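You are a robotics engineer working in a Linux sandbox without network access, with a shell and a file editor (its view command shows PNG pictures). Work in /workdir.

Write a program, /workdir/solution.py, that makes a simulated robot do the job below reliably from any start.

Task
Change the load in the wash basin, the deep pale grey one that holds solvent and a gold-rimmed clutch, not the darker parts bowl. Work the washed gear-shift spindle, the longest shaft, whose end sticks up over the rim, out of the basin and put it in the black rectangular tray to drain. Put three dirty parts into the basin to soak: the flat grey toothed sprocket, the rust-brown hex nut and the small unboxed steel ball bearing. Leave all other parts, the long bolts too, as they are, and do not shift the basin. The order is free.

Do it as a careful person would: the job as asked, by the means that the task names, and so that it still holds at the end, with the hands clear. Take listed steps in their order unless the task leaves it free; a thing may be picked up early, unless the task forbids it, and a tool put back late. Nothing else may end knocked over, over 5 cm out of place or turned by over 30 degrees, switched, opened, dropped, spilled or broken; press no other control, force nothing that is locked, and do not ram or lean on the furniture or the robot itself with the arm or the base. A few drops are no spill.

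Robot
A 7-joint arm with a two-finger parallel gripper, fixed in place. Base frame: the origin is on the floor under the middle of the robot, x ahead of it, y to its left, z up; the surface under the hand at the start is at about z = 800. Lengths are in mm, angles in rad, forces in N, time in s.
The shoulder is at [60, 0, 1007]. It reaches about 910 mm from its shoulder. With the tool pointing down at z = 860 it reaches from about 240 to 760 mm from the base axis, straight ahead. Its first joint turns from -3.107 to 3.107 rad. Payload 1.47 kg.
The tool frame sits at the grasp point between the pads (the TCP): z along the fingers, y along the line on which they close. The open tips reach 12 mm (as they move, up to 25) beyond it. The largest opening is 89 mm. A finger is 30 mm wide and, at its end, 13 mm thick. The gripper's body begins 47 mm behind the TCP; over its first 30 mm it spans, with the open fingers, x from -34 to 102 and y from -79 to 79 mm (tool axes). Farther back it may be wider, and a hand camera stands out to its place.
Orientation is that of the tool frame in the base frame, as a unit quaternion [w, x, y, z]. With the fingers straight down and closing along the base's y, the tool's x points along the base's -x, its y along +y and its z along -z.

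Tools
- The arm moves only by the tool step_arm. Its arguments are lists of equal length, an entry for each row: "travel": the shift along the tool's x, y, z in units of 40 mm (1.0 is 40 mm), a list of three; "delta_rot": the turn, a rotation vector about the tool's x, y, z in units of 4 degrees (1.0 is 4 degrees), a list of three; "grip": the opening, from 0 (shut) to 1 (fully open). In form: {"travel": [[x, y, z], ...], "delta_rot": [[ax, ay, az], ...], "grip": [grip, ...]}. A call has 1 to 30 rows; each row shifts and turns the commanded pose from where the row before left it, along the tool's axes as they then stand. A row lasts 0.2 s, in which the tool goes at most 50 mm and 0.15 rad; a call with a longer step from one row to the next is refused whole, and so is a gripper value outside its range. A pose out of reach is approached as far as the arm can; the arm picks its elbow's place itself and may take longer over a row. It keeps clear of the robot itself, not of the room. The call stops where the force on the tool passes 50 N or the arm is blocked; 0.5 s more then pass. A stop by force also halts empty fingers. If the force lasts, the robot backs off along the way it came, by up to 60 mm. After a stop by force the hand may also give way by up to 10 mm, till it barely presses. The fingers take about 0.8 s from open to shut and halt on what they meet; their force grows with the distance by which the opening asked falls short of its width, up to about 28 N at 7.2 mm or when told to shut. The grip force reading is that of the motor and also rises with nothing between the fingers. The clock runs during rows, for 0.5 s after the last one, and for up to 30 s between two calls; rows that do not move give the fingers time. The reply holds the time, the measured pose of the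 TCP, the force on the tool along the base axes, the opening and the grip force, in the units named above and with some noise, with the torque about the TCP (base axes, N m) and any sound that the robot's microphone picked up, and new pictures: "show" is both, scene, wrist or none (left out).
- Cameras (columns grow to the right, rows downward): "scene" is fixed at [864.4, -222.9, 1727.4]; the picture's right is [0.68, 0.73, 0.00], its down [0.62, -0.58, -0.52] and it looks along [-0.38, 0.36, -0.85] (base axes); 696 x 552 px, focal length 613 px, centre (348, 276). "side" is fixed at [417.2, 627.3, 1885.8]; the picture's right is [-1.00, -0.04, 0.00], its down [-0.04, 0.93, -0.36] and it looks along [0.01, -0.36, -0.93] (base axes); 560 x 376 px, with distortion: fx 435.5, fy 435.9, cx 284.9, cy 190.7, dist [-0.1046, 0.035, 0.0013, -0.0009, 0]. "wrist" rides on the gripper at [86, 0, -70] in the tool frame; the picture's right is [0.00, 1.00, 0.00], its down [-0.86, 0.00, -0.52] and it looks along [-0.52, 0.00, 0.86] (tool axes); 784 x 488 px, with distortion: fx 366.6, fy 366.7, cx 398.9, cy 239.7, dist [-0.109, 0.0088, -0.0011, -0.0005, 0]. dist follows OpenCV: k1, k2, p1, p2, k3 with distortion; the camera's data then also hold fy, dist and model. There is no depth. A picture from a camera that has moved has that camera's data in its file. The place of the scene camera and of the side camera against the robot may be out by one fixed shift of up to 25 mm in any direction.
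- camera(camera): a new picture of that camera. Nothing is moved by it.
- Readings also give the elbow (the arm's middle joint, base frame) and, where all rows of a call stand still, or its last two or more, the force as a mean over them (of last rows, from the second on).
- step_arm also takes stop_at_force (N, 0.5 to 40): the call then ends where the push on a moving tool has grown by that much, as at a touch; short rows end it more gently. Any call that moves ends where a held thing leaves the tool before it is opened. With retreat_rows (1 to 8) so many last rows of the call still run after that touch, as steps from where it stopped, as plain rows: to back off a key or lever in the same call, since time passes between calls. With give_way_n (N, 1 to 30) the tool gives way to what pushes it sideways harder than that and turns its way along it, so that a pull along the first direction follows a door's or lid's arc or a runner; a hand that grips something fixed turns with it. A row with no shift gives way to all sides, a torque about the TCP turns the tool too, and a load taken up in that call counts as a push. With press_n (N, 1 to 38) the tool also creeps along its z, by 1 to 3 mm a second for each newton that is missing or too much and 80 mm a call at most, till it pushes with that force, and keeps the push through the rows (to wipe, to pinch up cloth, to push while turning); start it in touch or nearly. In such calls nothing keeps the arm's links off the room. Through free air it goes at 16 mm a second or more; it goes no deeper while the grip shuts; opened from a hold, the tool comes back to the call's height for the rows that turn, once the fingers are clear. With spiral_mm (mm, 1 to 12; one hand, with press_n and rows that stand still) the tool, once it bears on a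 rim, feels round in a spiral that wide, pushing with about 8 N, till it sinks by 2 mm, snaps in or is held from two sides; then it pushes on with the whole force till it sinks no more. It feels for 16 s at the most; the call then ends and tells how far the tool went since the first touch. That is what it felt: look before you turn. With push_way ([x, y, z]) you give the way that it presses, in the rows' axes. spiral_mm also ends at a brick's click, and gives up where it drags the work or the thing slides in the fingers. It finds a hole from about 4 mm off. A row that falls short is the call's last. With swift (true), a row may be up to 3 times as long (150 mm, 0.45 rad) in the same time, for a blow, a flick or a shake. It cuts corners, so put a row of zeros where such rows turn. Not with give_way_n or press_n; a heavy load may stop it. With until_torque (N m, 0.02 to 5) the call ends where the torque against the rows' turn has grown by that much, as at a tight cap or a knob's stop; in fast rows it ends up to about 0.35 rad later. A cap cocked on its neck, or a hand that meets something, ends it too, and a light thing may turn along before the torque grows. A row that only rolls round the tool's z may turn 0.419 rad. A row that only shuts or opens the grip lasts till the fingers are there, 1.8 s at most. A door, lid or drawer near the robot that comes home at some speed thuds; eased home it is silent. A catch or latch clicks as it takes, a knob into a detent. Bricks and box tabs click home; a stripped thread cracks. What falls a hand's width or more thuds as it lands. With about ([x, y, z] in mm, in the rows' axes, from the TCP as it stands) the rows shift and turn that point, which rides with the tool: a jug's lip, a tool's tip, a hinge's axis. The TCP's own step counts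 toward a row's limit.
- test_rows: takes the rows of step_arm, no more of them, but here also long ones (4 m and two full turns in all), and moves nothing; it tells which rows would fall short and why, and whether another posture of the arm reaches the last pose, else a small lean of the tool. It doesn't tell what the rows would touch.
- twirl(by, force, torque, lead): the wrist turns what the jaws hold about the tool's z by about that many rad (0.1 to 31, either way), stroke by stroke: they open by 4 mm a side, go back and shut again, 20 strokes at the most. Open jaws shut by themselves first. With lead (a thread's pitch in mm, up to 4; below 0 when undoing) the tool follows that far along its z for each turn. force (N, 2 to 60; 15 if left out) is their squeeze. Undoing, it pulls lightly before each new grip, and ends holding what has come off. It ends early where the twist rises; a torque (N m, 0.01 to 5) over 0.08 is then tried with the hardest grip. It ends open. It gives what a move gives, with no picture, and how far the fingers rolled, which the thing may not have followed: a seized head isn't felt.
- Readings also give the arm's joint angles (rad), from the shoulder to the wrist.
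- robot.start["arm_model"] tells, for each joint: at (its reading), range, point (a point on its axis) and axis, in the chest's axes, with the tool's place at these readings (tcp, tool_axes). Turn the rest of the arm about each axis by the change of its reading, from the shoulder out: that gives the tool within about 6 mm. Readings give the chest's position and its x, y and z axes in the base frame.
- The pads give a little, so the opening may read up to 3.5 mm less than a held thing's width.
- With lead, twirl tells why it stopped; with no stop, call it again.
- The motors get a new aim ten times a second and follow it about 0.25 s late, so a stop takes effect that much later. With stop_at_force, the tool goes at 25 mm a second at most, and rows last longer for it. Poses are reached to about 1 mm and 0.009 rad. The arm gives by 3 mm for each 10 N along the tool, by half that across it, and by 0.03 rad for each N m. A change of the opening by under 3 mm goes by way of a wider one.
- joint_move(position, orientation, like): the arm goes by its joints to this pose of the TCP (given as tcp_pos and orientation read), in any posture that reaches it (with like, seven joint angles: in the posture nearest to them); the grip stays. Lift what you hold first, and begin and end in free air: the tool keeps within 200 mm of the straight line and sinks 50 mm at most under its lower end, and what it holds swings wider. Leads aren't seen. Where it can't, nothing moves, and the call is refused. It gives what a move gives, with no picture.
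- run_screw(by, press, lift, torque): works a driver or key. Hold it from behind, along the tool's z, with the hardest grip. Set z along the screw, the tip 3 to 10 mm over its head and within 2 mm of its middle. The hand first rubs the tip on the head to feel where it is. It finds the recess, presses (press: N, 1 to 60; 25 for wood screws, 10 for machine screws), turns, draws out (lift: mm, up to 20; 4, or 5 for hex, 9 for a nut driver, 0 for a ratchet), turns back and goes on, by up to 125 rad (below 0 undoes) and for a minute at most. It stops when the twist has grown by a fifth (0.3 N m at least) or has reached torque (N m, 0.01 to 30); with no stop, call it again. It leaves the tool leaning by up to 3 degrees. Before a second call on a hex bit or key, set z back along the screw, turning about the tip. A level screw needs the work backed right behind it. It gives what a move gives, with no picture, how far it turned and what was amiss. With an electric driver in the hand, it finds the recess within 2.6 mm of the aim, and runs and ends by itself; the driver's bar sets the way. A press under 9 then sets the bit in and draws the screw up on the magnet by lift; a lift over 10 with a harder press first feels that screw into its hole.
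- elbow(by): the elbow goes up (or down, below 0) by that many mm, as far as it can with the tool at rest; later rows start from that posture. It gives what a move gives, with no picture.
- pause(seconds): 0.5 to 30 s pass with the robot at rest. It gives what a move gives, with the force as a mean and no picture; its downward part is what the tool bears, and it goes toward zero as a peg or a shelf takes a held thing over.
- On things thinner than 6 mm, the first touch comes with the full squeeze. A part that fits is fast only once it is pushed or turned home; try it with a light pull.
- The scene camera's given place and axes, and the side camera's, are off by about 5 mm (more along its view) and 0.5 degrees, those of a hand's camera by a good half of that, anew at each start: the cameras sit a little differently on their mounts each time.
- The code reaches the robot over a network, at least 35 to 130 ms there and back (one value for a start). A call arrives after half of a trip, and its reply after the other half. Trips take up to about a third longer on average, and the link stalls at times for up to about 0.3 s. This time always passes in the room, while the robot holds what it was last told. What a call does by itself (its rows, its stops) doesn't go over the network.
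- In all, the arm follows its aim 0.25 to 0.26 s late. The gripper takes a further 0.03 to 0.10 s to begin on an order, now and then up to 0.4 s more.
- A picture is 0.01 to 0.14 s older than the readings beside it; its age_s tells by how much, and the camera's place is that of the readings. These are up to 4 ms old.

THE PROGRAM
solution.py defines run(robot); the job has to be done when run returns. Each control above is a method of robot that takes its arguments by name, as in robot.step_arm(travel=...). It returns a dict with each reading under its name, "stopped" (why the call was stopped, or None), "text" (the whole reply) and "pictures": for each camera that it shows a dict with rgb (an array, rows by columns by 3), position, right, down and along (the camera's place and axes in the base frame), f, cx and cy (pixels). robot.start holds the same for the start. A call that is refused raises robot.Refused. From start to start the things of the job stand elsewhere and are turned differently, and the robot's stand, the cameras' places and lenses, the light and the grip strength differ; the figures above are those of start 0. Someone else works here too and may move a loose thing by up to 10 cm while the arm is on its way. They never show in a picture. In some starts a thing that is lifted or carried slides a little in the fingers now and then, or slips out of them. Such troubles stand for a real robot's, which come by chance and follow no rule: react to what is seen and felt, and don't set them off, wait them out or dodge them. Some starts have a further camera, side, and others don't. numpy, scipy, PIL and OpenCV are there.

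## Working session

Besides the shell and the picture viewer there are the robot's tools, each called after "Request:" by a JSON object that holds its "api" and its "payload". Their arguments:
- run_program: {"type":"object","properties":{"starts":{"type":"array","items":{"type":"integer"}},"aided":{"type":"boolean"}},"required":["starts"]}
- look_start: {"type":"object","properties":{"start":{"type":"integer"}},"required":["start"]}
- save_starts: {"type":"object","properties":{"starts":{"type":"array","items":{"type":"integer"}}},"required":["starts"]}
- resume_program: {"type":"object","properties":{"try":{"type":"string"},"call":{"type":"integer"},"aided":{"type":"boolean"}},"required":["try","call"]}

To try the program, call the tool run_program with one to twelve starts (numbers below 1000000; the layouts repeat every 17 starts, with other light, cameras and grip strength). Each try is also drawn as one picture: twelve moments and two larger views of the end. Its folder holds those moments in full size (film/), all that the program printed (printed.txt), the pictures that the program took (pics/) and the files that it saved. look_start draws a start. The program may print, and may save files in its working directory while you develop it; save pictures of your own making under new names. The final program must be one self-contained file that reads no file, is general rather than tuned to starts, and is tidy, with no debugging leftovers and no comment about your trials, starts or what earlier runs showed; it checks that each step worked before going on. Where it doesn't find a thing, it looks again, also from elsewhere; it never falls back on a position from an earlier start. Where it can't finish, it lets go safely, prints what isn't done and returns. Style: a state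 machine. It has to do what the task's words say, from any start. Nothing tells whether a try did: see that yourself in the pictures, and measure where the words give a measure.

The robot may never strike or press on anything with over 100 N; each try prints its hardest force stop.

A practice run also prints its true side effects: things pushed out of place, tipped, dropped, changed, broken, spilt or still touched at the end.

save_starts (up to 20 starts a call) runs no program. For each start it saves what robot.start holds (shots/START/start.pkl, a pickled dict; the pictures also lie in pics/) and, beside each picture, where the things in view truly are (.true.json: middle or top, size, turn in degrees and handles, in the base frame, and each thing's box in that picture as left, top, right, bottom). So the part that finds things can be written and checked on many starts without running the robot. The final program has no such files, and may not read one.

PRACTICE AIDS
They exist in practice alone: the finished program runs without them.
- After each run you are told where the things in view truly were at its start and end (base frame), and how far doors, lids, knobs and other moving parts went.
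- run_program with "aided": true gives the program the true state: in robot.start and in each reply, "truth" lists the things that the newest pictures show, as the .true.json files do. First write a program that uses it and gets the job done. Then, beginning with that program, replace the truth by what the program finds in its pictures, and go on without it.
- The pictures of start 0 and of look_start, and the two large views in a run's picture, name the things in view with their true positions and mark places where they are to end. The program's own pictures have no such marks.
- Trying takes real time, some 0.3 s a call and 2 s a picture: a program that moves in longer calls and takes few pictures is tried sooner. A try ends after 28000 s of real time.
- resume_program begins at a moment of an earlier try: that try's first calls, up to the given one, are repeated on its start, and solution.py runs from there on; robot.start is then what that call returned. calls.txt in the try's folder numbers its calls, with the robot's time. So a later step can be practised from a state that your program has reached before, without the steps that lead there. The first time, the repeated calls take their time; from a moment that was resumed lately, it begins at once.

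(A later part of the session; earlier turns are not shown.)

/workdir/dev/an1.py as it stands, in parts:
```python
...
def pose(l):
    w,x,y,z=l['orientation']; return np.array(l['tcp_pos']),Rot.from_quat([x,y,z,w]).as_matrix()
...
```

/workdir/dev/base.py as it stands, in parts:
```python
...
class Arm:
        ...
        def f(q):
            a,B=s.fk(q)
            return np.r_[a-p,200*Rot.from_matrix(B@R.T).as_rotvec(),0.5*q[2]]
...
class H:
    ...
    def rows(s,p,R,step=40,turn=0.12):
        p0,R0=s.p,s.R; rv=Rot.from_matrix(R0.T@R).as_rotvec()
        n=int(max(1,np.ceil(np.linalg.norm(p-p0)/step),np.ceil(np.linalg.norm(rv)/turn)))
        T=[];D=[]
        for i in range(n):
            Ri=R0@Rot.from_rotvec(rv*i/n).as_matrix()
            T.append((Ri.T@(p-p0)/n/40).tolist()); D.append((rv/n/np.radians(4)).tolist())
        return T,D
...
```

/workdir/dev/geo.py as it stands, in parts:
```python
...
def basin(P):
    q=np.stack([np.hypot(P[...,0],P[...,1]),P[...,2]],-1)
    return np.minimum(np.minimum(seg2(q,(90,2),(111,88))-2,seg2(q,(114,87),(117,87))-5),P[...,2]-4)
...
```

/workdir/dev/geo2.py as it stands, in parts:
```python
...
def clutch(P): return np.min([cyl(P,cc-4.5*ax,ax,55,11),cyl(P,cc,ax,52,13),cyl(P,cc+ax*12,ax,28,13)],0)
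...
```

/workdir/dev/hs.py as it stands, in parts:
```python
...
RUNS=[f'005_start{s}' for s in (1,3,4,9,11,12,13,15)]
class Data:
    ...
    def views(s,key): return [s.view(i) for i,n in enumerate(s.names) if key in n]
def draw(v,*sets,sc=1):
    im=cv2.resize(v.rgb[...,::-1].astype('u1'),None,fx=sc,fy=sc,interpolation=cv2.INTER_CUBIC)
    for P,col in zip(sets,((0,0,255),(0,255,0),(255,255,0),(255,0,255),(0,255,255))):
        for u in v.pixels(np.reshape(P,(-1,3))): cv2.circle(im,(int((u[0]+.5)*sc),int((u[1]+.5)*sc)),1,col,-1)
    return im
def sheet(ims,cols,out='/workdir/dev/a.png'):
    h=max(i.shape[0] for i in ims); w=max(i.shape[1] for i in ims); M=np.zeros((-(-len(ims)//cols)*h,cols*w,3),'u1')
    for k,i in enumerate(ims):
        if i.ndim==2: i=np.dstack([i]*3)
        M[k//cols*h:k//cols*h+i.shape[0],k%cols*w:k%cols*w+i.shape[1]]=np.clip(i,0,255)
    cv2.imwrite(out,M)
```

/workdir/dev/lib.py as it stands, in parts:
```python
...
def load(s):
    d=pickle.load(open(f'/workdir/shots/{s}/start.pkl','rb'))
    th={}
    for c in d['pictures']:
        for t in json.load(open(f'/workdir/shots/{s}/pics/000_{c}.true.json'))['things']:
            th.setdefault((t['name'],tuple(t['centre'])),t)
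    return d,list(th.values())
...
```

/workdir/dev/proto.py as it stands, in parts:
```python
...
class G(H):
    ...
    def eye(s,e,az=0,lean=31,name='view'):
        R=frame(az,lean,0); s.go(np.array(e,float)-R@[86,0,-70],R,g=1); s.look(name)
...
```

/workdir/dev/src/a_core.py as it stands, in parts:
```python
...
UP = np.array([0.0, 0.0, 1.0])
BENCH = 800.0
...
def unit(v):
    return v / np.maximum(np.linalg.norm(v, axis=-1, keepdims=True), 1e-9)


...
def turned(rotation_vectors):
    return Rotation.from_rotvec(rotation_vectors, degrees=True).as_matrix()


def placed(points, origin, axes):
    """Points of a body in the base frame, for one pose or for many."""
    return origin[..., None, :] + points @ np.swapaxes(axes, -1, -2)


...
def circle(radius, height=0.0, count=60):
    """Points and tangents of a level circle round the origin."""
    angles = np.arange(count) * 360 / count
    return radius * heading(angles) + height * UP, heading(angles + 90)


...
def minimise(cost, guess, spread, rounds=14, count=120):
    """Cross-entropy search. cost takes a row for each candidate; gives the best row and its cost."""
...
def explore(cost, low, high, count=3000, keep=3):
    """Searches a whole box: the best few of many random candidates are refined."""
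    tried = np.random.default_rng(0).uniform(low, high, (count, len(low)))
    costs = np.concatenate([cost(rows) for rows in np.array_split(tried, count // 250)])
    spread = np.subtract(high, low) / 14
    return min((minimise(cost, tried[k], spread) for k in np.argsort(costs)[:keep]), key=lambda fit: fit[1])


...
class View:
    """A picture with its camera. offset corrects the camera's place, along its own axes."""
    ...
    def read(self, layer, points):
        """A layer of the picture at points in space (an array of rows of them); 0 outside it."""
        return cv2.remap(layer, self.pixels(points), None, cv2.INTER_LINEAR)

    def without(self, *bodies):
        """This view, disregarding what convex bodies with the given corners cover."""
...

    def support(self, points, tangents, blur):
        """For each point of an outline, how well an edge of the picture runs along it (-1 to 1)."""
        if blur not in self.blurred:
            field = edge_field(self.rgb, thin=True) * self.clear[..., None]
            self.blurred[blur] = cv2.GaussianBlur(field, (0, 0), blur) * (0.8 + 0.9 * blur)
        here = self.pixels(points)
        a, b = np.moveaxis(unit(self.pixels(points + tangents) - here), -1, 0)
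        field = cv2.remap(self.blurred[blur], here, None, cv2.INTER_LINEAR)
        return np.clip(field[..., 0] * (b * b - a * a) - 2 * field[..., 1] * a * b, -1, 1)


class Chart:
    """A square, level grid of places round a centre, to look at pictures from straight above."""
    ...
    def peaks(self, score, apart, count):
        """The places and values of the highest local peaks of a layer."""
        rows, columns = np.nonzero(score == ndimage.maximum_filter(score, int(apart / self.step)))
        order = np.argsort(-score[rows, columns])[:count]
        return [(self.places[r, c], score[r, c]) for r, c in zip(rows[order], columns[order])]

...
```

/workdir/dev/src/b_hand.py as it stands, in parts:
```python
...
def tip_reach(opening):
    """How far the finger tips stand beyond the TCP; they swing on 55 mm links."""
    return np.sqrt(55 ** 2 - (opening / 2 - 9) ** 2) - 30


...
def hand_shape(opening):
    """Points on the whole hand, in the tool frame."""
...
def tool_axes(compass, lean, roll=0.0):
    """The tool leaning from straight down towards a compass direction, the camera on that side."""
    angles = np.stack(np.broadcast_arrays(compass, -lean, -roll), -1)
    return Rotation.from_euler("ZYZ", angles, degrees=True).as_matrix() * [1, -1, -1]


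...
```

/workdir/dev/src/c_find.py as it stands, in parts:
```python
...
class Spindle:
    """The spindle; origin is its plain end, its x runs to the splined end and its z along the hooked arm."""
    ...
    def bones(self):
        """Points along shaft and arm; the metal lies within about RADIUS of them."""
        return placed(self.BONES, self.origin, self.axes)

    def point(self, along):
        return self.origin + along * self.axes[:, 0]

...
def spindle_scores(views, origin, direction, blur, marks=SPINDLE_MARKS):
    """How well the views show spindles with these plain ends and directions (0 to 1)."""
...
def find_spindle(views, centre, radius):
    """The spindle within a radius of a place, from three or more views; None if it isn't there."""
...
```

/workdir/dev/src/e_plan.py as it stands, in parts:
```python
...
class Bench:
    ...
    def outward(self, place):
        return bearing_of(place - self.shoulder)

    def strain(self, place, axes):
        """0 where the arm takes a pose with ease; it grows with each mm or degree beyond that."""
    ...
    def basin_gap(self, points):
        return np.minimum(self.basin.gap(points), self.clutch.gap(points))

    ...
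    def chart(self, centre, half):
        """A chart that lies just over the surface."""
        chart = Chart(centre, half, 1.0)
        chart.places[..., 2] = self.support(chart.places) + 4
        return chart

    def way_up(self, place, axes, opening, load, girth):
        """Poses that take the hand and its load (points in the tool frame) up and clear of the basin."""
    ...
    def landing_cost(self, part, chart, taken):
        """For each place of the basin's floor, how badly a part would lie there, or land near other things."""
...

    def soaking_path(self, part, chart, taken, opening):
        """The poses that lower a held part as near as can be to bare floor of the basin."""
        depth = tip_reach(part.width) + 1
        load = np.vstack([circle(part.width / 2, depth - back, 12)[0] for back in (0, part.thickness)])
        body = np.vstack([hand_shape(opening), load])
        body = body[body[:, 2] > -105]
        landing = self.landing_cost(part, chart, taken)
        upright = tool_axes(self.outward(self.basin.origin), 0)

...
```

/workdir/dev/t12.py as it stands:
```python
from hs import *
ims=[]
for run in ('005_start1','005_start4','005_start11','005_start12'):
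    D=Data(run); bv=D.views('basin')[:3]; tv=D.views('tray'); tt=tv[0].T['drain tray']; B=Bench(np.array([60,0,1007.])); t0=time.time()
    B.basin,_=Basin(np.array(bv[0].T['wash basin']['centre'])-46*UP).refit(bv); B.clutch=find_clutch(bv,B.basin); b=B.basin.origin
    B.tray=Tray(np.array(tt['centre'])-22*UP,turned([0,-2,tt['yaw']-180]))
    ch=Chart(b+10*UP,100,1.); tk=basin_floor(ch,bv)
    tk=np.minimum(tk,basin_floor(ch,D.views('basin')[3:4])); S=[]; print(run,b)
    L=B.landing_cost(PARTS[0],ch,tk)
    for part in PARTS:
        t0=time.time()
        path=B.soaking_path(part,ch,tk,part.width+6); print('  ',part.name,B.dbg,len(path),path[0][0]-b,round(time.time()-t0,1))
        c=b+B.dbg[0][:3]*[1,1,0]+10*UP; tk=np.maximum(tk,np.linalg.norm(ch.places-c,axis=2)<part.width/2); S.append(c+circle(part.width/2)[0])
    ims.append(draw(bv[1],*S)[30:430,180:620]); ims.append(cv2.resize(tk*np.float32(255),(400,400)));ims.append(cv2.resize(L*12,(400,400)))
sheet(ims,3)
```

```bash
cd /workdir/runs; grep -il "thud\|sound" */printed.txt; grep -h -i "thud\|sound\|hear" */printed.txt | sort | uniq -c | head -20; tail -3 005_start1/calls.txt | cut -c1-300; grep -v '^$' 005_start9/printed.txt | tail -42 | cut -c1-220
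```

```text
135 176.3 s step_arm
136 178.4 s step_arm
137 178.5 s camera
go t 169.8 [124.1, 114.6, 925.7] err [ 2.1 17.6 -4.3] 3.25 F [-0.8, 0.2, 0.8] T [0.01, 0.06, 0.01] op 0.0 22.6 [0.703, -1.288, 0.248, 2.948, 0.223, 1.607, 0.227] None
   TEXT stops so far: 4, the hardest at 81 N
go t 171.6 [157.2, 107.6, 949.1] err [ 2.67 19.22 -4.55] 3.2 F [-0.2, -1.0, -0.2] T [-0.02, 0.01, 0.0] op 88.8 0.0 [0.81, -1.604, 0.009, 3.014, 0.019, 1.574, -0.197] None
   TEXT stops so far: 4, the hardest at 81 N
go t 172.5 [156.7, 97.3, 948.9] err [  2.17 108.92  -4.75] 3.35 F [0.7, 0.6, 0.2] T [-0.01, -0.02, -0.02] op 88.8 0.0 [0.792, -1.653, -0.019, 3.019, -0.007, 1.618, -0.216] None
   TEXT out of reach, approached as far as the arm can: row 1 (row 1: the arm would meet the robot's body; short by 22.0 mm and 0.0 rad)
   TEXT stops so far: 4, the hardest at 81 N
go t 174.6 [126.6, 199.9, 803.4] err [  1.31  97.76 -10.33] 3.34 F [1.1, 0.2, -1.7] T [-0.02, -0.04, -0.02] op 47.8 0.0 [0.93, -0.527, 0.386, 3.002, 0.284, 0.798, 0.038] None
   TEXT stops so far: 4, the hardest at 81 N
go t 175.9 [124.6, 197.0, 768.8] err [ 1.36 98.06 -2.51] 3.34 F [0.7, -1.2, -0.9] T [0.0, -0.01, 0.03] op 47.8 0.1 [0.918, -0.365, 0.421, 3.037, 0.293, 0.602, 0.047] None
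   TEXT out of reach, approached as far as the arm can: row 3 (row 3: the arm would meet the robot's body; short by 7.0 mm and 0.0 rad)
   TEXT stops so far: 4, the hardest at 81 N
go t 177.1 [124.7, 197.2, 769.0] err [ 2.07 99.21 10.64] 3.28 F [1.1, -0.6, 0.3] T [0.0, 0.05, 0.02] op 47.8 0.1 [0.918, -0.365, 0.419, 3.037, 0.293, 0.602, 0.047] None
   TEXT out of reach, approached as far as the arm can: row 3 (row 3: the arm would meet the robot's body; short by 3.0 mm and 0.0 rad)
   TEXT stops so far: 4, the hardest at 81 N
touch at 12.9786957139547 ['t: 177.1', 'tcp_pos: [124.7, 197.2, 769.0]']
go t 178.5 [127.8, 296.9, 778.1] err [ 2.95 99.47  5.97] 3.28 F [0.1, 0.1, -0.8] T [0.02, -0.01, -0.04] op 47.8 0.1 [0.827, -0.056, 0.517, 2.714, 0.089, 0.618, 0.265] None
   TEXT stops so far: 4, the hardest at 81 N
grip t 179.8 [127.8, 296.5, 778.1] err None None F [0.7, -0.2, -0.6] T [0.0, 0.07, -0.01] op 0.0 22.7 [0.827, -0.056, 0.517, 2.716, 0.091, 0.616, 0.264] None
go t 183.4 [129.7, 396.5, 801.3] err [  1.9 100.   -1.8] 3.28 F [-0.2, 0.4, 0.5] T [0.0, -0.02, -0.01] op 0.0 22.6 [0.86, 0.182, 0.522, 2.356, -0.087, 0.768, 0.449] None
   TEXT stops so far: 4, the hardest at 81 N
go t 186.7 [124.9, 204.8, 937.7] err [  2.9 107.8   7.7] 3.25 F [0.1, 0.0, -0.1] T [0.0, -0.03, 0.02] op 0.0 23.5 [0.92, -0.827, 0.286, 2.745, 0.204, 1.351, 0.04] None
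   TEXT stops so far: 4, the hardest at 81 N
go t 190.7 [603.3, 430.3, 943.6] err [  3.3 110.3  -6.4] 3.39 F [-0.5, 0.3, -0.3] T [-0.01, 0.04, -0.01] op 0.0 23.2 [0.606, 0.592, 0.145, 1.384, -0.304, 0.906, 0.511] None
   TEXT stops so far: 4, the hardest at 81 N
go t 193.0 [832.2, 378.9, 957.0] err [  4.01 111.29  -5.66] 3.21 F [-1.1, -0.7, -0.1] T [-0.01, 0.01, -0.04] op 0.0 22.8 [0.443, 1.134, 0.079, 0.641, -0.25, 0.642, 0.452] None
   TEXT stops so far: 4, the hardest at 81 N
go t 195.6 [838.8, 377.9, 918.3] err [ -4.39 110.29  30.64] 3.19 F [-1.1, 0.3, 0.5] T [-0.02, 0.0, -0.01] op 0.0 22.6 [0.442, 1.22, 0.072, 0.597, -0.248, 0.597, 0.449] stopped in row 6: the force on the tool changed by a
   TEXT stops so far: 4, the hardest at 81 N
grip t 196.7 [839.6, 376.9, 922.3] err None None F [-1.4, 1.8, 3.0] T [-0.04, 0.0, -0.02] op 38.1 0.1 [0.442, 1.213, 0.07, 0.599, -0.248, 0.599, 0.45] None
['chest position: [-0.1, -0.1, 1006.9]', 'chest axes: [[1.0, 0.0, 0.0001], [0.0, 1.0, 0.0], [-0.0001, 0.0, 1.0]]', 'stops so far: 4, the hardest at 81 N']
go t 198.3 [830.3, 380.0, 963.4] err [  2.11 112.39   0.74] 3.15 F [0.2, 0.6, 0.6] T [0.02, -0.02, 0.02] op 38.1 0.0 [0.449, 1.119, 0.073, 0.653, -0.244, 0.644, 0.452] None
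   TEXT stops so far: 4, the hardest at 81 N
go t 199.8 [776.5, 371.3, 1023.6] err [  2.5 115.3   3.6] 3.36 F [0.0, -0.9, -1.0] T [-0.03, 0.0, 0.01] op 38.1 0.1 [0.466, 0.897, 0.101, 0.78, -0.276, 0.908, 0.267] None
   TEXT stops so far: 4, the hardest at 81 N
go t 201.4 [796.3, 271.0, 967.7] err [  2.05 111.8    6.6 ] 3.18 F [-0.8, -0.7, -0.2] T [0.01, 0.01, -0.01] op 88.4 0.1 [0.272, 0.712, 0.119, 1.316, -0.267, 0.456, 0.183] None
   TEXT stops so far: 4, the hardest at 81 N
go t 203.9 [601.8, 433.0, 997.6] err [  1.8 113.   -2.4] 3.37 F [-0.2, -0.3, 0.5] T [-0.01, 0.01, 0.01] op 88.4 0.2 [0.621, 0.569, 0.143, 1.267, -0.279, 1.044, 0.482] None
   TEXT stops so far: 4, the hardest at 81 N
go t 205.8 [657.9, 441.0, 1110.2] err [-25.72 120.75 -65.51] 6.24 F [-0.5, 0.6, -0.7] T [0.0, 0.02, 0.03] op 88.4 0.0 [0.689, 0.969, 0.096, 0.307, -0.305, 1.47, 0.387] None
   TEXT out of reach, approached as far as the arm can: row 4 (row 4: the arm is stretched; short by 4.0 mm and 0.0 rad)
   TEXT stops so far: 4, the hardest at 81 N
```

```bash
cd /workdir; python - <<'E'
import json,glob
d=json.load(open(glob.glob('shots/0/pics/*scene.true.json')[0] if glob.glob('shots/0/pics/*scene.true.json') else glob.glob('shots/0/*scene*true.json')[0]))
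T=d if isinstance(d,list) else d.get('things',d)
print(d.keys() if isinstance(d,dict) else '')
for t in T: print({k:v for k,v in t.items() if k!='box'})
E
```

```text
dict_keys(['time_s', 'things'])
{'name': 'gear-shift spindle', 'centre': [842.0, 205.0, 847.0], 'size': [230.0, 49.0, 18.0], 'yaw': 50.0, 'tilt': 114, 'foot_top_z': [774.0, 919.0]}
{'name': 'drain tray', 'centre': [492.0, 350.0, 833.0], 'size': [270.0, 350.0, 50.0], 'yaw': 180.0, 'tilt': 4, 'foot_top_z': [799.0, 866.0]}
{'name': 'front sprocket', 'centre': [451.0, 304.0, 812.0], 'size': [60.0, 60.0, 7.0], 'yaw': -178.0, 'tilt': 4, 'foot_top_z': [807.0, 818.0]}
{'name': 'wash basin', 'centre': [804.0, 206.0, 846.0], 'size': [243.0, 243.0, 92.0], 'yaw': 90.0, 'tilt': 0, 'foot_top_z': [800.0, 892.0]}
{'name': 'rusty nut', 'centre': [444.0, 220.0, 814.0], 'size': [23.0, 23.0, 12.0], 'yaw': -178.0, 'tilt': 4, 'foot_top_z': [808.0, 821.0]}
{'name': 'worn ball bearing', 'centre': [252.0, 98.0, 804.0], 'size': [32.0, 32.0, 9.0], 'yaw': -90.0, 'tilt': 0, 'foot_top_z': [800.0, 809.0]}
{'name': 'sprocket cover', 'centre': [468.0, 51.0, 825.0], 'size': [177.0, 203.0, 50.0], 'yaw': 90.0, 'tilt': 0, 'foot_top_z': [800.0, 850.0]}
{'name': 'worn ball bearing inner race', 'centre': [252.0, 98.0, 804.0], 'moves': 'turns', 'axis': [0.0, 0.0, 1.0], 'pivot': [252.0, 98.0, 800.0], 'now': 0.0, 'shut_open': [0.0, 360.0]}
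{'name': 'long flange bolt', 'centre': [502.0, 296.0, 816.0], 'size': [62.0, 11.0, 12.0], 'yaw': -51.0, 'tilt': 33, 'foot_top_z': [806.0, 827.0]}
{'name': 'long flange bolt', 'centre': [417.0, 384.0, 811.0], 'size': [62.0, 11.0, 12.0], 'yaw': -110.0, 'tilt': 146, 'foot_top_z': [802.0, 820.0]}
{'name': 'kick-start lever boss', 'centre': [634.0, 164.0, 811.0], 'moves': 'turns', 'axis': [0.0, 0.0, 1.0], 'pivot': [685.0, 137.0, 810.0], 'now': -0.0, 'shut_open': [0.0, -95.0]}
{'name': 'kick-start lever', 'centre': [647.0, 51.0, 815.0], 'size': [195.0, 123.0, 31.0], 'yaw': 90.0, 'tilt': 0, 'foot_top_z': [800.0, 831.0]}
{'name': 'clutch cover', 'centre': [510.0, -202.0, 842.0], 'size': [272.0, 255.0, 84.0], 'yaw': 90.0, 'tilt': 0, 'foot_top_z': [800.0, 884.0]}
{'name': 'long flange bolt', 'centre': [562.0, 397.0, 820.0], 'size': [62.0, 11.0, 12.0], 'yaw': -156.0, 'tilt': 28, 'foot_top_z': [812.0, 829.0]}
{'name': 'flat screwdriver', 'centre': [225.0, -150.0, 815.0], 'size': [214.0, 34.0, 31.0], 'yaw': 92.0, 'tilt': 0, 'foot_top_z': [800.0, 831.0], 'handles': [[227.0, -210.0, 815.0]]}
{'name': 'long flange bolt', 'centre': [433.0, 461.0, 812.0], 'size': [62.0, 11.0, 12.0], 'yaw': -92.0, 'tilt': 154, 'foot_top_z': [803.0, 821.0]}
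```

```bash
cd /workdir/dev; python - <<'E'
s=open('src/e_plan.py').read()
i=s.index("    def soaking_path")
s=s[:i]+'''    def relief(self, chart):
        """How low a point may come over each place of a chart and still keep clear of basin and clutch."""
        levels = np.arange(0, 125, 1.5)
        gaps = np.array([self.basin_gap(chart.places + level * UP) for level in levels])
        return [BENCH + 1 + ((gaps < margin) * levels[:, None, None]).max(0) for margin in (0.5, 2.5, 4.5)]

    def soaking_path(self, part, chart, taken, opening):
        """The poses that lower a held part as near as can be to bare floor of the basin."""
        depth = tip_reach(part.width) + 1
        load = np.vstack([circle(part.width / 2, depth - back, 12)[0] for back in (0, part.thickness)])
        body = np.vstack([hand_shape(opening), load])
        body = body[body[:, 2] > -100]
        landing = self.landing_cost(part, chart, taken)
        around = Chart(self.basin.origin, 135, 1.5)
        reliefs = self.relief(around)
        upright = tool_axes(self.outward(self.basin.origin), 0)

        def poses(rows, relief):
            axes = turned(rows[:, 2:] * [1, 1, 0]) @ turned(rows[:, 4:] * UP) @ upright
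            place = self.basin.origin + np.insert(rows[:, :2], 2, 0, axis=1) - depth * axes[..., 2]
            points = placed(body, place, axes)
            rise = (np.maximum(around.at(relief, points), BENCH + lowest) - points[..., 2]).max(1)
            return place + rise[:, None] * UP, axes

        def cost_over(relief):
            def cost(rows):
                place, axes = poses(rows, relief)
                foot = place + depth * axes[..., 2]
                return (chart.at(landing, foot[None], 50.0)[0] + 0.12 * (foot[:, 2] - BENCH) + self.strain(place, axes)
                        + 0.002 * dot(rows[:, 2:4], rows[:, 2:4]) + 0.003 * np.abs(rows[:, 4]))
            return cost

        for lowest in (12, 45, 70, 110):
            fits = []
            for (spot, _), first in itertools.product(chart.peaks(-landing, 25, 3), (0, 2)):
                middle, span = np.r_[(spot - self.basin.origin)[:2], 0, -20, 0], np.array([12, 12, 35, 30, 100])
                row, misfit = explore(cost_over(reliefs[first]), middle - span, middle + span, 4000, 2)
                for relief in reliefs[first + 1:]:
                    row, misfit = minimise(cost_over(relief), row, [3, 3, 3, 3, 5], 10)
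                fits.append((misfit, row))
            _,row=min(fits, key=lambda fit: fit[0])
            release = tuple(x[0] for x in poses(min(fits, key=lambda fit: fit[0])[1][None], reliefs[-1]))
            path, room = self.way_up(*release, opening, load, 0)
            self.dbg = release[0]+depth*release[1][:,2]-self.basin.origin, row[2:], round(_,1), round(room,1), [round(f[0],1) for f in fits]
            if room > 2:
                break
        return path[::-1] + [release]
'''
open('src/e_plan.py','w').write(s)
E
python t12.py
```

```text
005_start1 [803.52 155.03 800.  ]
   sprocket (array([ -4.97, -59.89,  25.7 ]), array([-1.83, -7.22, 64.67]), 10.0, np.float64(7.1), [10.0, 13.0, 18.0, 22.3, 17.7, 18.7]) 9 [-18.06 -66.29 160.28] 7.0
   hex nut (array([-55.35, -47.38,  30.75]), array([ 1.52,  1.05, 33.15]), 4.6, np.float64(5.0), [4.6, 5.9, 7.8, 8.4, 7.8, 8.4]) 8 [-57.4  -52.22 143.45] 5.8
   ball bearing (array([53.36, 19.78, 30.32]), array([ 24.26, -19.4 , -31.91]), 10.1, np.float64(7.2), [10.1, 10.3, 14.5, 14.5, 19.9, 19.9]) 9 [ 42.66   6.47 164.28] 7.4
005_start4 [803.1  255.65 800.  ]
   sprocket (array([ -5.2 , -59.92,  31.39]), array([  3.2 , -10.91,  51.8 ]), 10.4, np.float64(5.7), [10.4, 12.5, 20.3, 23.5, 18.5, 19.9]) 9 [-21.36 -68.45 165.57] 7.5
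   hex nut (array([-55.54, -47.72,  31.67]), array([ 2.79, -1.41, 24.55]), 4.6, np.float64(5.0), [4.6, 5.6, 9.7, 10.3, 10.3, 10.3]) 8 [-61.45 -54.27 144.82] 7.1
   ball bearing (array([53.29, 20.04, 39.25]), array([ 26.87, -23.71, -37.53]), 11.9, np.float64(5.7), [11.9, 12.0, 13.9, 13.9, 22.2, 22.2]) 9 [ 41.47   4.32 171.86] 6.9
005_start11 [853.36 204.71 800.  ]
   sprocket (array([-25.98, -54.  ,  63.99]), array([ 19.28, -13.37,  43.6 ]), 13.5, np.float64(5.9), [13.5, 13.6, 25.4, 24.4, 22.3, 22.2]) 7 [-35.42 -60.51 150.83] 5.9
   hex nut (array([-70.97, -32.29,  59.78]), array([11.95, -5.42, 16.37]), 8.4, np.float64(6.4), [8.4, 8.4, 13.1, 13.2, 10.9, 10.9]) 7 [-76.04 -39.86 152.18] 6.1
   ball bearing (array([48.19, 17.94, 73.83]), array([ 11.79, -36.79, -17.22]), 14.7, np.float64(7.6), [14.7, 14.7, 20.3, 20.3, 21.8, 21.7]) 7 [ 31.11  10.71 160.7 ] 6.4
005_start12 [802.11 203.92 800.  ]
   sprocket (array([ -5.75, -59.76,  25.96]), array([ 1.76, -8.24, 56.26]), 10.0, np.float64(6.1), [10.0, 12.6, 20.4, 22.7, 19.8, 20.0]) 9 [-21.92 -65.91 160.42] 7.7
   hex nut (array([-52.5 , -46.95,  27.07]), array([ 2.56,  1.1 , 36.19]), 4.5, np.float64(5.4), [4.5, 5.6, 8.3, 9.2, 8.3, 8.6]) 9 [-58.21 -56.32 165.23] 6.8
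   ball bearing (array([53.17, 19.09, 32.28]), array([ 26.44, -20.72, -37.15]), 10.7, np.float64(6.7), [10.7, 12.4, 13.6, 13.5, 21.1, 21.3]) 9 [ 44.13   4.61 165.56] 5.8
```

```bash
cd /workdir/dev; python - <<'E'
s=open('src/a_core.py').read()
s=s.replace('''    def support(self, points, tangents, blur):''','''    def change_since(self, earlier):
        """For each pixel, whether it differs from what an earlier view from the same pose showed."""
        v, u = np.indices(self.grey.shape)
        rays = self.rays(np.dstack([u, v])).reshape(self.rgb.shape)
        points = self.eye + rays * ((BENCH + 30 - self.eye[2]) / np.minimum(rays[..., 2:], -0.1))
        now, then = (np.log(cv2.GaussianBlur(rgb, (0, 0), 1) + 15) for rgb in (self.rgb, earlier.read(earlier.rgb, points)))
        seen = cv2.erode(self.clear * earlier.read(earlier.clear, points), np.ones((7, 7)), borderValue=0) > 0.99
        shade = np.clip(128 + 100 * (now - then), 0, 255).astype(np.uint8)
        now -= (cv2.medianBlur(shade, 121) - 128.0) / 100
        near = np.ones((3, 3))
        differs = np.maximum(now - cv2.dilate(then, near), cv2.erode(then, near) - now).max(2) > 0.13
        labels, _ = ndimage.label(ndimage.binary_closing(differs & seen, iterations=2))
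        return (labels > 0) & (np.bincount(labels.ravel())[labels] > 40)

    def where_changed(self, earlier):
        """This view, disregarding all that looks as it did in an earlier view from the same pose."""
        view = self.without()
        view.clear *= ndimage.binary_dilation(self.change_since(earlier), iterations=6)
        return view

    def support(self, points, tangents, blur):''')
open('src/a_core.py','w').write(s)
s=open('src/c_find.py').read()
s+='''

def spindle_in_hand(view, place, axes, held):
    """The held spindle in the tool frame as a view shows it; it can only slide or swing between the pads."""
    pivot = held.point(-held.origin @ held.axes[:, 0])

    def moved(rows):
        swing = turned(rows[:, 2:] * [0, 1, 0])
        return pivot + swing @ (held.origin - pivot) + np.insert(rows[:, :2], 1, 0, axis=1), swing @ held.axes

    def cost(rows):
        origin, frame = moved(rows)
        return (0.004 * np.linalg.norm(rows * [1, 1, 0.5], axis=1)
                - spindle_scores([view], place + origin @ axes.T, frame[..., 0] @ axes.T, 2.0))

    row, misfit = min(minimise(cost, np.zeros(3), [2, 2, 2]), explore(cost, [-25, -12, -50], [25, 12, 50]),
                      key=lambda fit: fit[1])
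    spindle_in_hand.dbg = row, misfit, cost(np.zeros((1,3)))
    return Spindle(*(x[0] for x in moved(row[None])))
'''
open('src/c_find.py','w').write(s)
E
cat > t15.py <<'E'
from hs import *
ims=[]
for run in ['004_start0']+RUNS:
    D=Data(run); bv=D.views('basin')[:3]; b=np.array(bv[0].T['wash basin']['centre'])-46*UP
    sp=find_spindle(bv,b,130); ig=[i for i,n in enumerate(D.names) if 'gripped' in n][0]
    p,R=pose(D.raw[ig][1]); held=Spindle(R.T@(sp.origin-p),R.T@sp.axes); c0=R.T@(np.array(bv[0].T['gear-shift spindle']['centre'])-p)
    print(run,held.point(169),held.axes[:,0])
    for i in range(ig,ig+5):
        v=D.view(i); p,R=pose(D.raw[i][1]); t0=time.time()
        h=spindle_in_hand(v,p,R,held); t=v.T.get('gear-shift spindle')
        c=h.point(115)+15.5*h.axes[:,2]
        print('  ',v.name,spindle_in_hand.dbg,'true shift',R.T@(np.array(t['centre'])-p)-c0,'mine',c-held.point(115)-15.5*held.axes[:,2])
        if 'up' in v.name and len(ims)<6: ims.append(draw(v,placed(h.bones(),p,R))[:,150:650])
sheet(ims,3)
E
python t15.py
```

```text
004_start0 [-0.7  -2.84 16.36] [1.   0.   0.09]
   10gripped (array([-0.87,  3.15,  7.46]), -0.2707706250010982, array([-0.19])) true shift [0.53 0.63 0.57] mine [ 0.89  0.   10.12]
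   11off (array([-0.59,  4.43,  9.46]), -0.2817459740699282, array([-0.19])) true shift [0.35 0.93 1.77] mine [ 1.79  0.   13.23]
   12up (array([-4.16,  2.56, 11.8 ]), -0.1935664360649663, array([-0.09])) true shift [ 3.47 -2.93 11.45] mine [-0.97  0.   13.46]
   13up2 (array([-6.12,  7.37, 11.68]), -0.23480582663378047, array([-0.16])) true shift [ 3.58 -2.56 13.1 ] mine [-2.97  0.   18.17]
   15over (array([-5.08,  7.36, 11.47]), -0.20932325183740164, array([-0.13])) true shift [ 3.7  -1.88 12.93] mine [-2.01  0.   17.96]
005_start1 [ 0.88 -0.19 15.53] [1.  0.  0.1]
   10gripped (array([-1.38,  7.05,  9.78]), -0.404827647466736, array([-0.32])) true shift [0. 0. 0.] mine [ 1.16 -0.   15.88]
   11off (array([-1.62,  3.18,  8.53]), -0.4039579316645763, array([-0.36])) true shift [ 0.05 -0.45  0.39] mine [ 0.52  0.   10.91]
   12up (array([-14.  ,  -8.31,  37.61]), -0.17448858277100665, array([-0.09])) true shift [12.59 -8.74 28.24] mine [ 3.38  0.   21.79]
   13over (array([-22.38, -12.95,  35.56]), -0.18647403349271352, array([-0.11])) true shift [12.2  -6.31 27.78] mine [-6.43 -0.   15.85]
   14touch (array([-4.87, 14.04,  9.  ]), -0.27493592021557145, array([-0.18])) true shift [ 1.93 -6.99 11.45] mine [-2.58  0.   22.18]
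005_start3 [ 1.4  -1.59 16.47] [ 1.  -0.   0.1]
   10gripped (array([ 2.32,  0.97, 13.28]), -0.32406930653024996, array([-0.25])) true shift [0.53 0.62 0.57] mine [ 6.1   0.   12.69]
   11off (array([ 3.47,  0.85, 14.11]), -0.3199865006816872, array([-0.24])) true shift [0.47 0.2  0.52] mine [ 7.58 -0.   13.27]
   12up (array([-9.24, -2.9 , 46.97]), -0.22877800449662708, array([-0.03])) true shift [12.85 -9.66 28.33] mine [14.95  0.   31.99]
   13over (array([-26.4 ,  -9.51,  34.33]), -0.15111416324571325, array([-0.02])) true shift [12.79 -5.92 29.94] mine [-11.44  -0.    18.15]
   14touch (array([-1.37, 11.59, 11.38]), -0.23159019967799885, array([-0.15])) true shift [ 0.39 -6.41  9.15] mine [ 1.71  0.   21.69]
005_start4 [ 1.9  -1.43 16.46] [1.   0.   0.09]
   10gripped (array([0.29, 0.86, 5.75]), -0.26923241202775, array([-0.24])) true shift [0.53 0.63 0.57] mine [1.62 0.   5.99]
   11off (array([ 1.82,  1.92, 10.15]), -0.3158426836545479, array([-0.25])) true shift [0.38 0.87 0.32] mine [ 4.51 -0.   10.89]
   12up (array([-1.01,  8.9 , 31.26]), -0.12991917741406517, array([-0.05])) true shift [15.66 -8.97 30.35] mine [12.04  0.   34.23]
   13over (array([10.56, 10.57, 48.28]), -0.17590737859963243, array([-0.1])) true shift [11.72 -7.62 30.39] mine [35.83  0.   45.67]
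   14touch (array([-0.27,  4.47, 11.69]), -0.23499176681148076, array([-0.16])) true shift [ 1.56 -7.44 10.59] mine [ 2.96  0.   14.75]
005_start9 [ 2.07 -0.53 13.26] [ 1.   -0.    0.09]
   10gripped (array([-2.66,  7.69, 18.04]), -0.3870193983917962, array([-0.27])) true shift [0. 0. 0.] mine [ 3.3   0.   23.23]
   11off (array([-0.29,  4.8 ,  7.34]), -0.3965723018863304, array([-0.33])) true shift [-0.12 -0.18  1.13] mine [ 1.54  0.   11.34]
   12up (array([-0.91, -1.01, 33.63]), -0.15358185799736518, array([-0.06])) true shift [14.67 -9.6  29.96] mine [13.88  0.   25.91]
   13over (array([14.55,  9.66, 46.95]), -0.13352112407139094, array([-0.07])) true shift [17.82 -7.57 37.78] mine [39.08  0.   44.12]
   14touch (array([-5.06, 14.46, 22.41]), -0.31637983783167656, array([-0.28])) true shift [ 0.06 -7.77 12.9 ] mine [ 3.06  0.   33.42]
005_start11 [-5.8  -1.44 13.87] [ 0.95 -0.01  0.31]
   10gripped (array([ 6.64, -1.01, 24.11]), -0.3986554659171412, array([-0.27])) true shift [ 0.03 -1.17  0.79] mine [10.62  0.   22.6 ]
   11off (array([ 6.54, -0.87, 23.26]), -0.3277726725853926, array([-0.26])) true shift [0.39 0.17 0.37] mine [10.22  0.   21.94]
   12up (array([15.92,  4.45, 57.71]), -0.20648028844337435, array([-0.1])) true shift [  5.09 -12.12  23.74] mine [40.49  0.   54.02]
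   13over (array([ 4.86, 10.43, 20.55]), -0.12312691101843148, array([-0.07])) true shift [ 6.75 -4.22 31.82] mine [ 7.63  0.   30.69]
   14touch (array([ 0.82,  6.21, 23.75]), -0.27585851441957254, array([-0.19])) true shift [ 0.19 -4.5   5.1 ] mine [ 4.67  0.   29.48]
005_start12 [ 0.43 -0.34 16.66] [0.99 0.   0.11]
   10gripped (array([ 0.15,  4.57, 11.64]), -0.3601677937272407, array([-0.31])) true shift [0. 0. 0.] mine [ 3.24  0.   15.09]
   11off (array([ 2.5 ,  4.06, 11.49]), -0.4025074186801349, array([-0.35])) true shift [-0.5   0.33  0.2 ] mine [ 5.53  0.   14.45]
   12up (array([-7.84, 10.65, 30.24]), -0.14982016016768102, array([-0.09])) true shift [13.31 -8.97 28.15] mine [ 4.37 -0.   36.08]
   13over (array([-0.13,  8.68, 20.72]), -0.21652161319465638, array([-0.11])) true shift [ 8.55 -7.23 22.6 ] mine [ 6.81 -0.   26.85]
   14touch (array([ 3.69,  5.29, 11.46]), -0.3380680373642393, array([-0.26])) true shift [ 2.74 -6.5   8.76] mine [ 6.71  0.   15.65]
005_start13 [ 1.62 -0.78 16.88] [1.   0.   0.09]
   10gripped (array([ 2.44,  0.54, 13.25]), -0.35198753185370285, array([-0.27])) true shift [0.53 0.63 0.57] mine [ 6.25  0.   12.18]
   11off (array([ 1.83,  0.93, 12.53]), -0.3661049043131173, array([-0.26])) true shift [0.07 0.19 1.07] mine [ 5.37  0.   11.96]
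   12up (array([ 7.81,  5.06, 45.94]), -0.15486240111065852, array([-0.06])) true shift [14.2  -9.22 29.08] mine [31.27  0.   39.23]
   13over (array([-3.84,  6.74, 33.38]), -0.1599866649809653, array([-0.08])) true shift [13.19 -7.62 31.91] mine [10.56  0.   33.62]
   14touch (array([-4.3 ,  6.33, 10.52]), -0.32949072336617213, array([-0.21])) true shift [ 0.81 -6.01 10.84] mine [-1.49  0.   15.65]
005_start15 [ 2.51 -1.67 15.95] [ 1.   -0.01  0.09]
   10gripped (array([ 1.3 ,  1.9 , 12.14]), -0.3386166882844941, array([-0.24])) true shift [0.54 0.62 0.57] mine [ 4.72  0.   12.44]
   11off (array([-0.86,  2.69,  7.16]), -0.32559437014655657, array([-0.26])) true shift [0.19 0.29 1.26] mine [0.89 0.   8.99]
   12up (array([-16.82,   0.46,  45.82]), -0.18715022979661003, array([-0.09])) true shift [11.65 -8.85 26.65] mine [ 6.48  0.   33.91]
   13over (array([14.66,  4.13, 47.77]), -0.16090514324231237, array([-0.06])) true shift [12.88 -6.93 31.11] mine [39.49  0.   38.52]
   14touch (array([1.4 , 2.1 , 6.92]), -0.2720644964323944, array([-0.22])) true shift [ 2.33 -6.73 11.27] mine [3.08 0.   8.19]
```

View /workdir/dev/a.png

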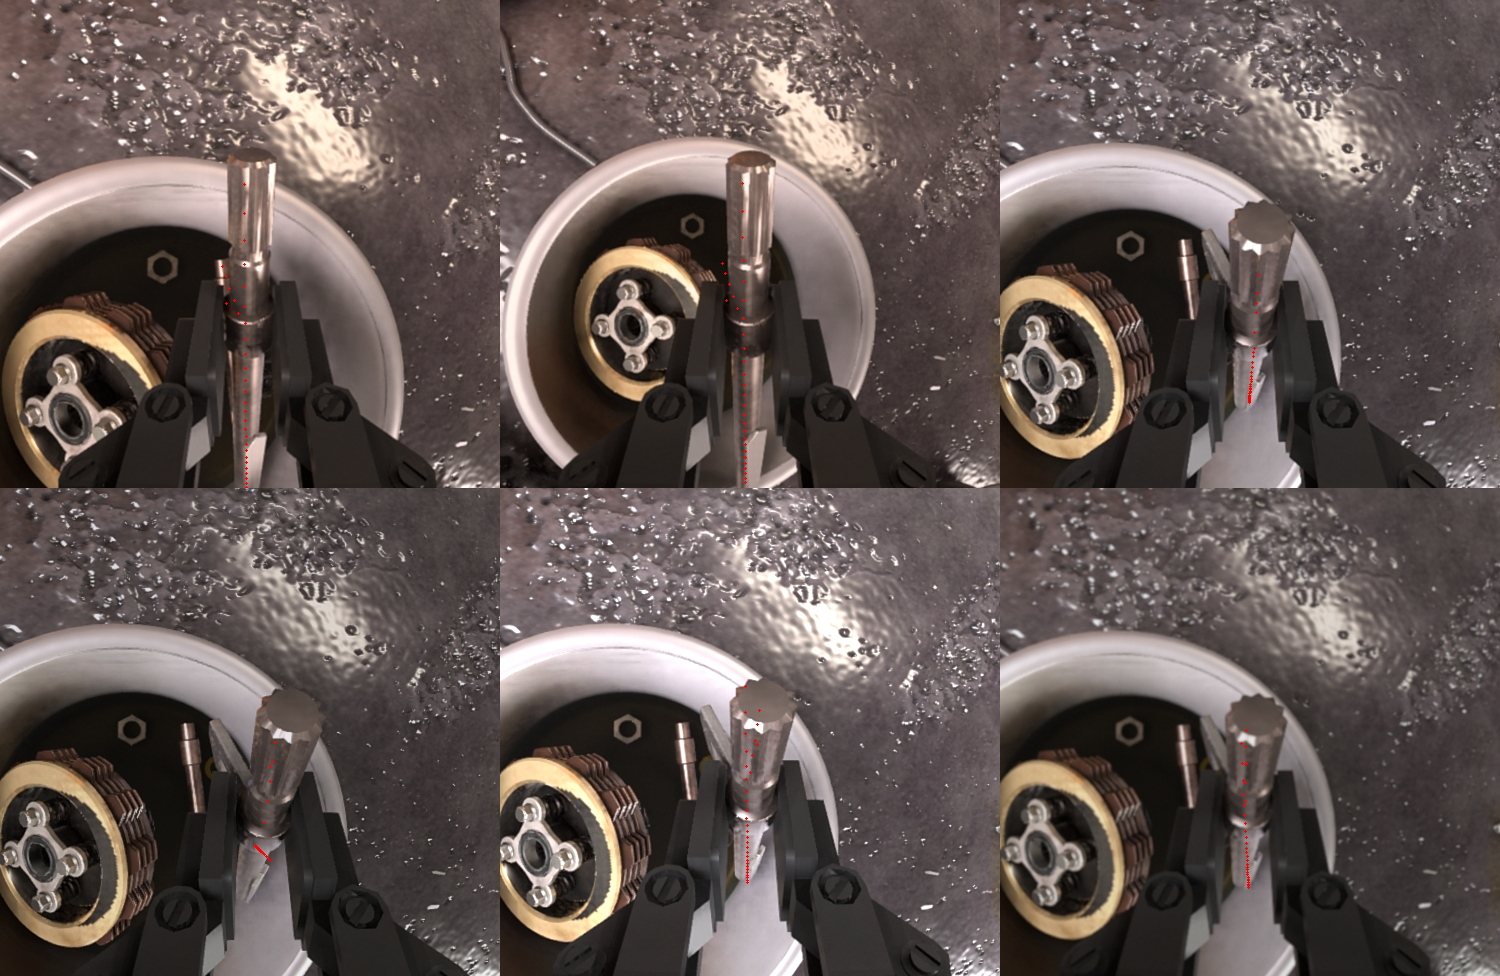

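```bash
cd /workdir/dev; python - <<'E'
s=open('src/c_find.py').read()
i=s.index("def spindle_in_hand")
s=s[:i]+'''def spindle_in_hand(view, place, axes, held):
    """The held spindle in the tool frame as a view shows it, for it may slide or swing between the pads."""
    shaft = unit(held.axes[:, 0] * [1, 0, 1])
    grip = -held.origin @ shaft
    pivot = held.point(grip) * [1, 0, 1]
    hoops = np.array([(230, 5.6, angle) for angle in range(0, 360, 15)]
                     + [(0, 5, angle) for angle in (-30, -10, 10, 30)]
                     + [(179, 8.2, angle) for angle in range(-50, 51, 20)])
    sides = np.array([(along, side * radius) for along, radius in ((226, 6), (219, 6), (212, 6), (205, 6), (10, 6.5), (50, 6.5), (110, 6.2))
                      for side in (1, -1)])

    def moved(rows):
        swing = turned(np.insert(rows[:, 3:], 0, 0, axis=1))
        return pivot + rows[:, :3] - grip * swing @ shaft, swing

    def outline(rows):
        origin, swing = moved(rows)
        origin, along = place + origin @ axes.T, (swing @ shaft) @ axes.T
        across = unit(np.cross(along, origin - view.eye))
        frame = np.stack([along, across, np.cross(along, across)], -2)
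        sine, cosine = np.sin(np.radians(hoops[:, 2])), np.cos(np.radians(hoops[:, 2]))
        points = np.vstack([np.c_[hoops[:, 0], hoops[:, 1] * sine, hoops[:, 1] * cosine], np.insert(sides, 2, 0, axis=1)])
        tangents = np.vstack([np.c_[0 * sine, cosine, -sine], np.tile([1, 0, 0], (len(sides), 1))])
        return origin[:, None] + points @ frame, 0.3 * tangents @ frame

    def cost_at(blur):
        return lambda rows: (0.003 * np.linalg.norm(rows * [1, 3, 2, 0.3, 3], axis=1)
                             - view.support(*outline(rows), blur).mean(1))

    span = np.array([15, 1.5, 6, 45, 2])
    row, _ = explore(cost_at(3.0), -span, span, 8000, 5)
    row, misfit = minimise(cost_at(1.5), row, span / 12)
    spindle_in_hand.dbg = row, round(misfit,2)
    spindle_in_hand.pts = outline(row[None])[0]
    origin, swing = (x[0] for x in moved(row[None]))
    return Spindle(origin, swing @ Rotation.align_vectors([shaft], [held.axes[:, 0]])[0].as_matrix() @ held.axes)
'''
open('src/c_find.py','w').write(s)
E
cat > t15.py <<'E'
from hs import *
ims=[]
for run in ['004_start0']+RUNS:
    D=Data(run); bv=D.views('basin')[:3]; b=np.array(bv[0].T['wash basin']['centre'])-46*UP
    f=f'/tmp/sp_{run}.pkl'
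    if not os.path.exists(f): sp=find_spindle(bv,b,130); pickle.dump((sp.origin,sp.axes),open(f,'wb'))
    sp=Spindle(*pickle.load(open(f,'rb'))); ig=[i for i,n in enumerate(D.names) if 'gripped' in n][0]
    p,R=pose(D.raw[ig][1]); held=Spindle(R.T@(sp.origin-p),R.T@sp.axes); c0=R.T@(np.array(bv[0].T['gear-shift spindle']['centre'])-p)
    print(run)
    for i in range(ig,ig+5):
        if 'off' in D.names[i]: continue
        p,R=pose(D.raw[i][1]); v=View(D.raw[i][0]['pictures']['wrist'],D.off); T={t['name']:t for t in D.raw[i][0]['truth']}
        h=spindle_in_hand(v,p,R,held); t=T.get('gear-shift spindle')
        c=h.point(115)+15.5*h.axes[:,2]
        print('  ',D.names[i],*spindle_in_hand.dbg,'true',(R.T@(np.array(t['centre'])-p)-c0).round(),'mine',(c-held.point(115)-15.5*held.axes[:,2]).round())
        if run in ('005_start1','005_start4','005_start11'): ims.append(draw(v,spindle_in_hand.pts,sc=2)[200:,600:1000])
sheet(ims,6)
E
python t15.py
```

```text
004_start0
   10gripped [ 2.53 -0.82 -2.25 -9.12  0.29] -0.31 true [1. 1. 1.] mine [  2.   2. -11.]
   12up [ -8.27  -1.28   2.77 -13.77   0.37] -0.36 true [ 3. -3. 11.] mine [ -9.   1. -10.]
   13up2 [ -3.95  -0.65  -1.62 -10.71  -0.89] -0.42 true [ 4. -3. 13.] mine [ -5.   3. -12.]
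   15over [-2.82 -1.41  3.16  5.98 -0.56] -0.31 true [ 4. -2. 13.] mine [-2.  2.  9.]
005_start1
   10gripped [ 1.27 -0.14 -4.81 -7.09  0.51] -0.35 true [0. 0. 0.] mine [  0.  -0. -11.]
   12up [-2.41 -0.52  1.92 33.39  1.84] -0.34 true [13. -9. 28.] mine [12. -2. 29.]
   13over [-4.13 -2.1   3.01 31.31 -0.01] -0.3 true [12. -6. 28.] mine [ 9. -2. 29.]
   14touch [ -7.77  -1.23   1.7  -11.45   1.04] -0.32 true [ 2. -7. 11.] mine [-9. -2. -9.]
005_start3
   10gripped [-3.49 -0.01  0.15 -7.97  0.7 ] -0.42 true [1. 1. 1.] mine [-4.  1. -7.]
   12up [-4.04 -1.23  2.95 31.9   2.84] -0.33 true [ 13. -10.  28.] mine [ 9. -2. 29.]
   13over [-3.36 -1.56  3.9  34.28  0.43] -0.32 true [13. -6. 30.] mine [12. -1. 32.]
   14touch [ -6.26  -0.52   1.14 -11.46   1.47] -0.34 true [ 0. -6.  9.] mine [-7. -1. -9.]
005_start4
   10gripped [-1.34  0.61 -0.93 -7.36 -0.37] -0.45 true [1. 1. 1.] mine [-2.  2. -8.]
   12up [-0.98 -0.3   4.09 35.43  1.92] -0.34 true [16. -9. 30.] mine [15. -0. 32.]
   13over [-1.92  0.5   5.6  32.49  1.  ] -0.33 true [12. -8. 30.] mine [12.  1. 32.]
   14touch [ -5.23  -0.33   1.92 -10.1    2.76] -0.32 true [ 2. -7. 11.] mine [-6. -1. -7.]
005_start9
   10gripped [ -3.4   -0.42   2.2  -10.02   0.28] -0.44 true [0. 0. 0.] mine [-5. -0. -7.]
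   12up [-1.9  -0.19  6.62 34.37  2.01] -0.37 true [ 15. -10.  30.] mine [13. -1. 34.]
   13over [-7.81 -0.21  8.16 40.25 -0.55] -0.37 true [18. -8. 38.] mine [12.  1. 39.]
   14touch [-11.61  -0.02   6.57 -13.35   0.03] -0.35 true [ 0. -8. 13.] mine [-13.   0.  -6.]
005_start11
   10gripped [-0.69 -0.11 -0.22 -1.59 -0.13] -0.43 true [ 0. -1.  1.] mine [-1.  1. -2.]
   12up [ 2.    0.94 -2.   20.44 -0.08] -0.23 true [  5. -12.  24.] mine [ 5.  2. 18.]
   13over [9.25 1.34 2.4  2.55 1.14] -0.28 true [ 7. -4. 32.] mine [9. 1. 5.]
   14touch [-1.22  0.42  1.58 -1.19  0.19] -0.32 true [ 0. -5.  5.] mine [-1.  1.  0.]
005_start12
   10gripped [-0.19 -0.91 -2.66 -8.56  0.9 ] -0.42 true [0. 0. 0.] mine [ -1.  -1. -11.]
   12up [ 0.11 -0.74  2.28 32.67  1.48] -0.36 true [13. -9. 28.] mine [14. -1. 29.]
   13over [ 1.8  -0.65  2.93 23.58 -0.11] -0.37 true [ 9. -7. 23.] mine [10. -0. 23.]
   14touch [ 0.36 -0.32  0.98 -8.09 -0.23] -0.35 true [ 3. -6.  9.] mine [-0.  0. -7.]
005_start13
   10gripped [-2.56  0.29 -1.1  -8.22  0.54] -0.42 true [1. 1. 1.] mine [-4.  1. -9.]
   12up [-2.83 -0.15  4.71 34.36  3.12] -0.35 true [14. -9. 29.] mine [12. -2. 32.]
   13over [-5.3  -0.5   4.78 35.54  0.62] -0.34 true [13. -8. 32.] mine [11. -0. 33.]
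   14touch [-8.25  0.49  2.21 -9.77  0.96] -0.33 true [ 1. -6. 11.] mine [-9.  1. -7.]
005_start15
   10gripped [-3.3  -0.9  -0.94 -9.03  0.67] -0.45 true [1. 1. 1.] mine [-4. -0. -9.]
   12up [-2.22 -0.91  5.44 30.08  2.68] -0.33 true [12. -9. 27.] mine [10. -2. 30.]
   13over [-2.06  0.6   7.47 34.21 -1.46] -0.29 true [13. -7. 31.] mine [13.  3. 34.]
   14touch [ -5.45  -0.76   2.36 -11.     0.03] -0.34 true [ 2. -7. 11.] mine [-7.  1. -8.]
```

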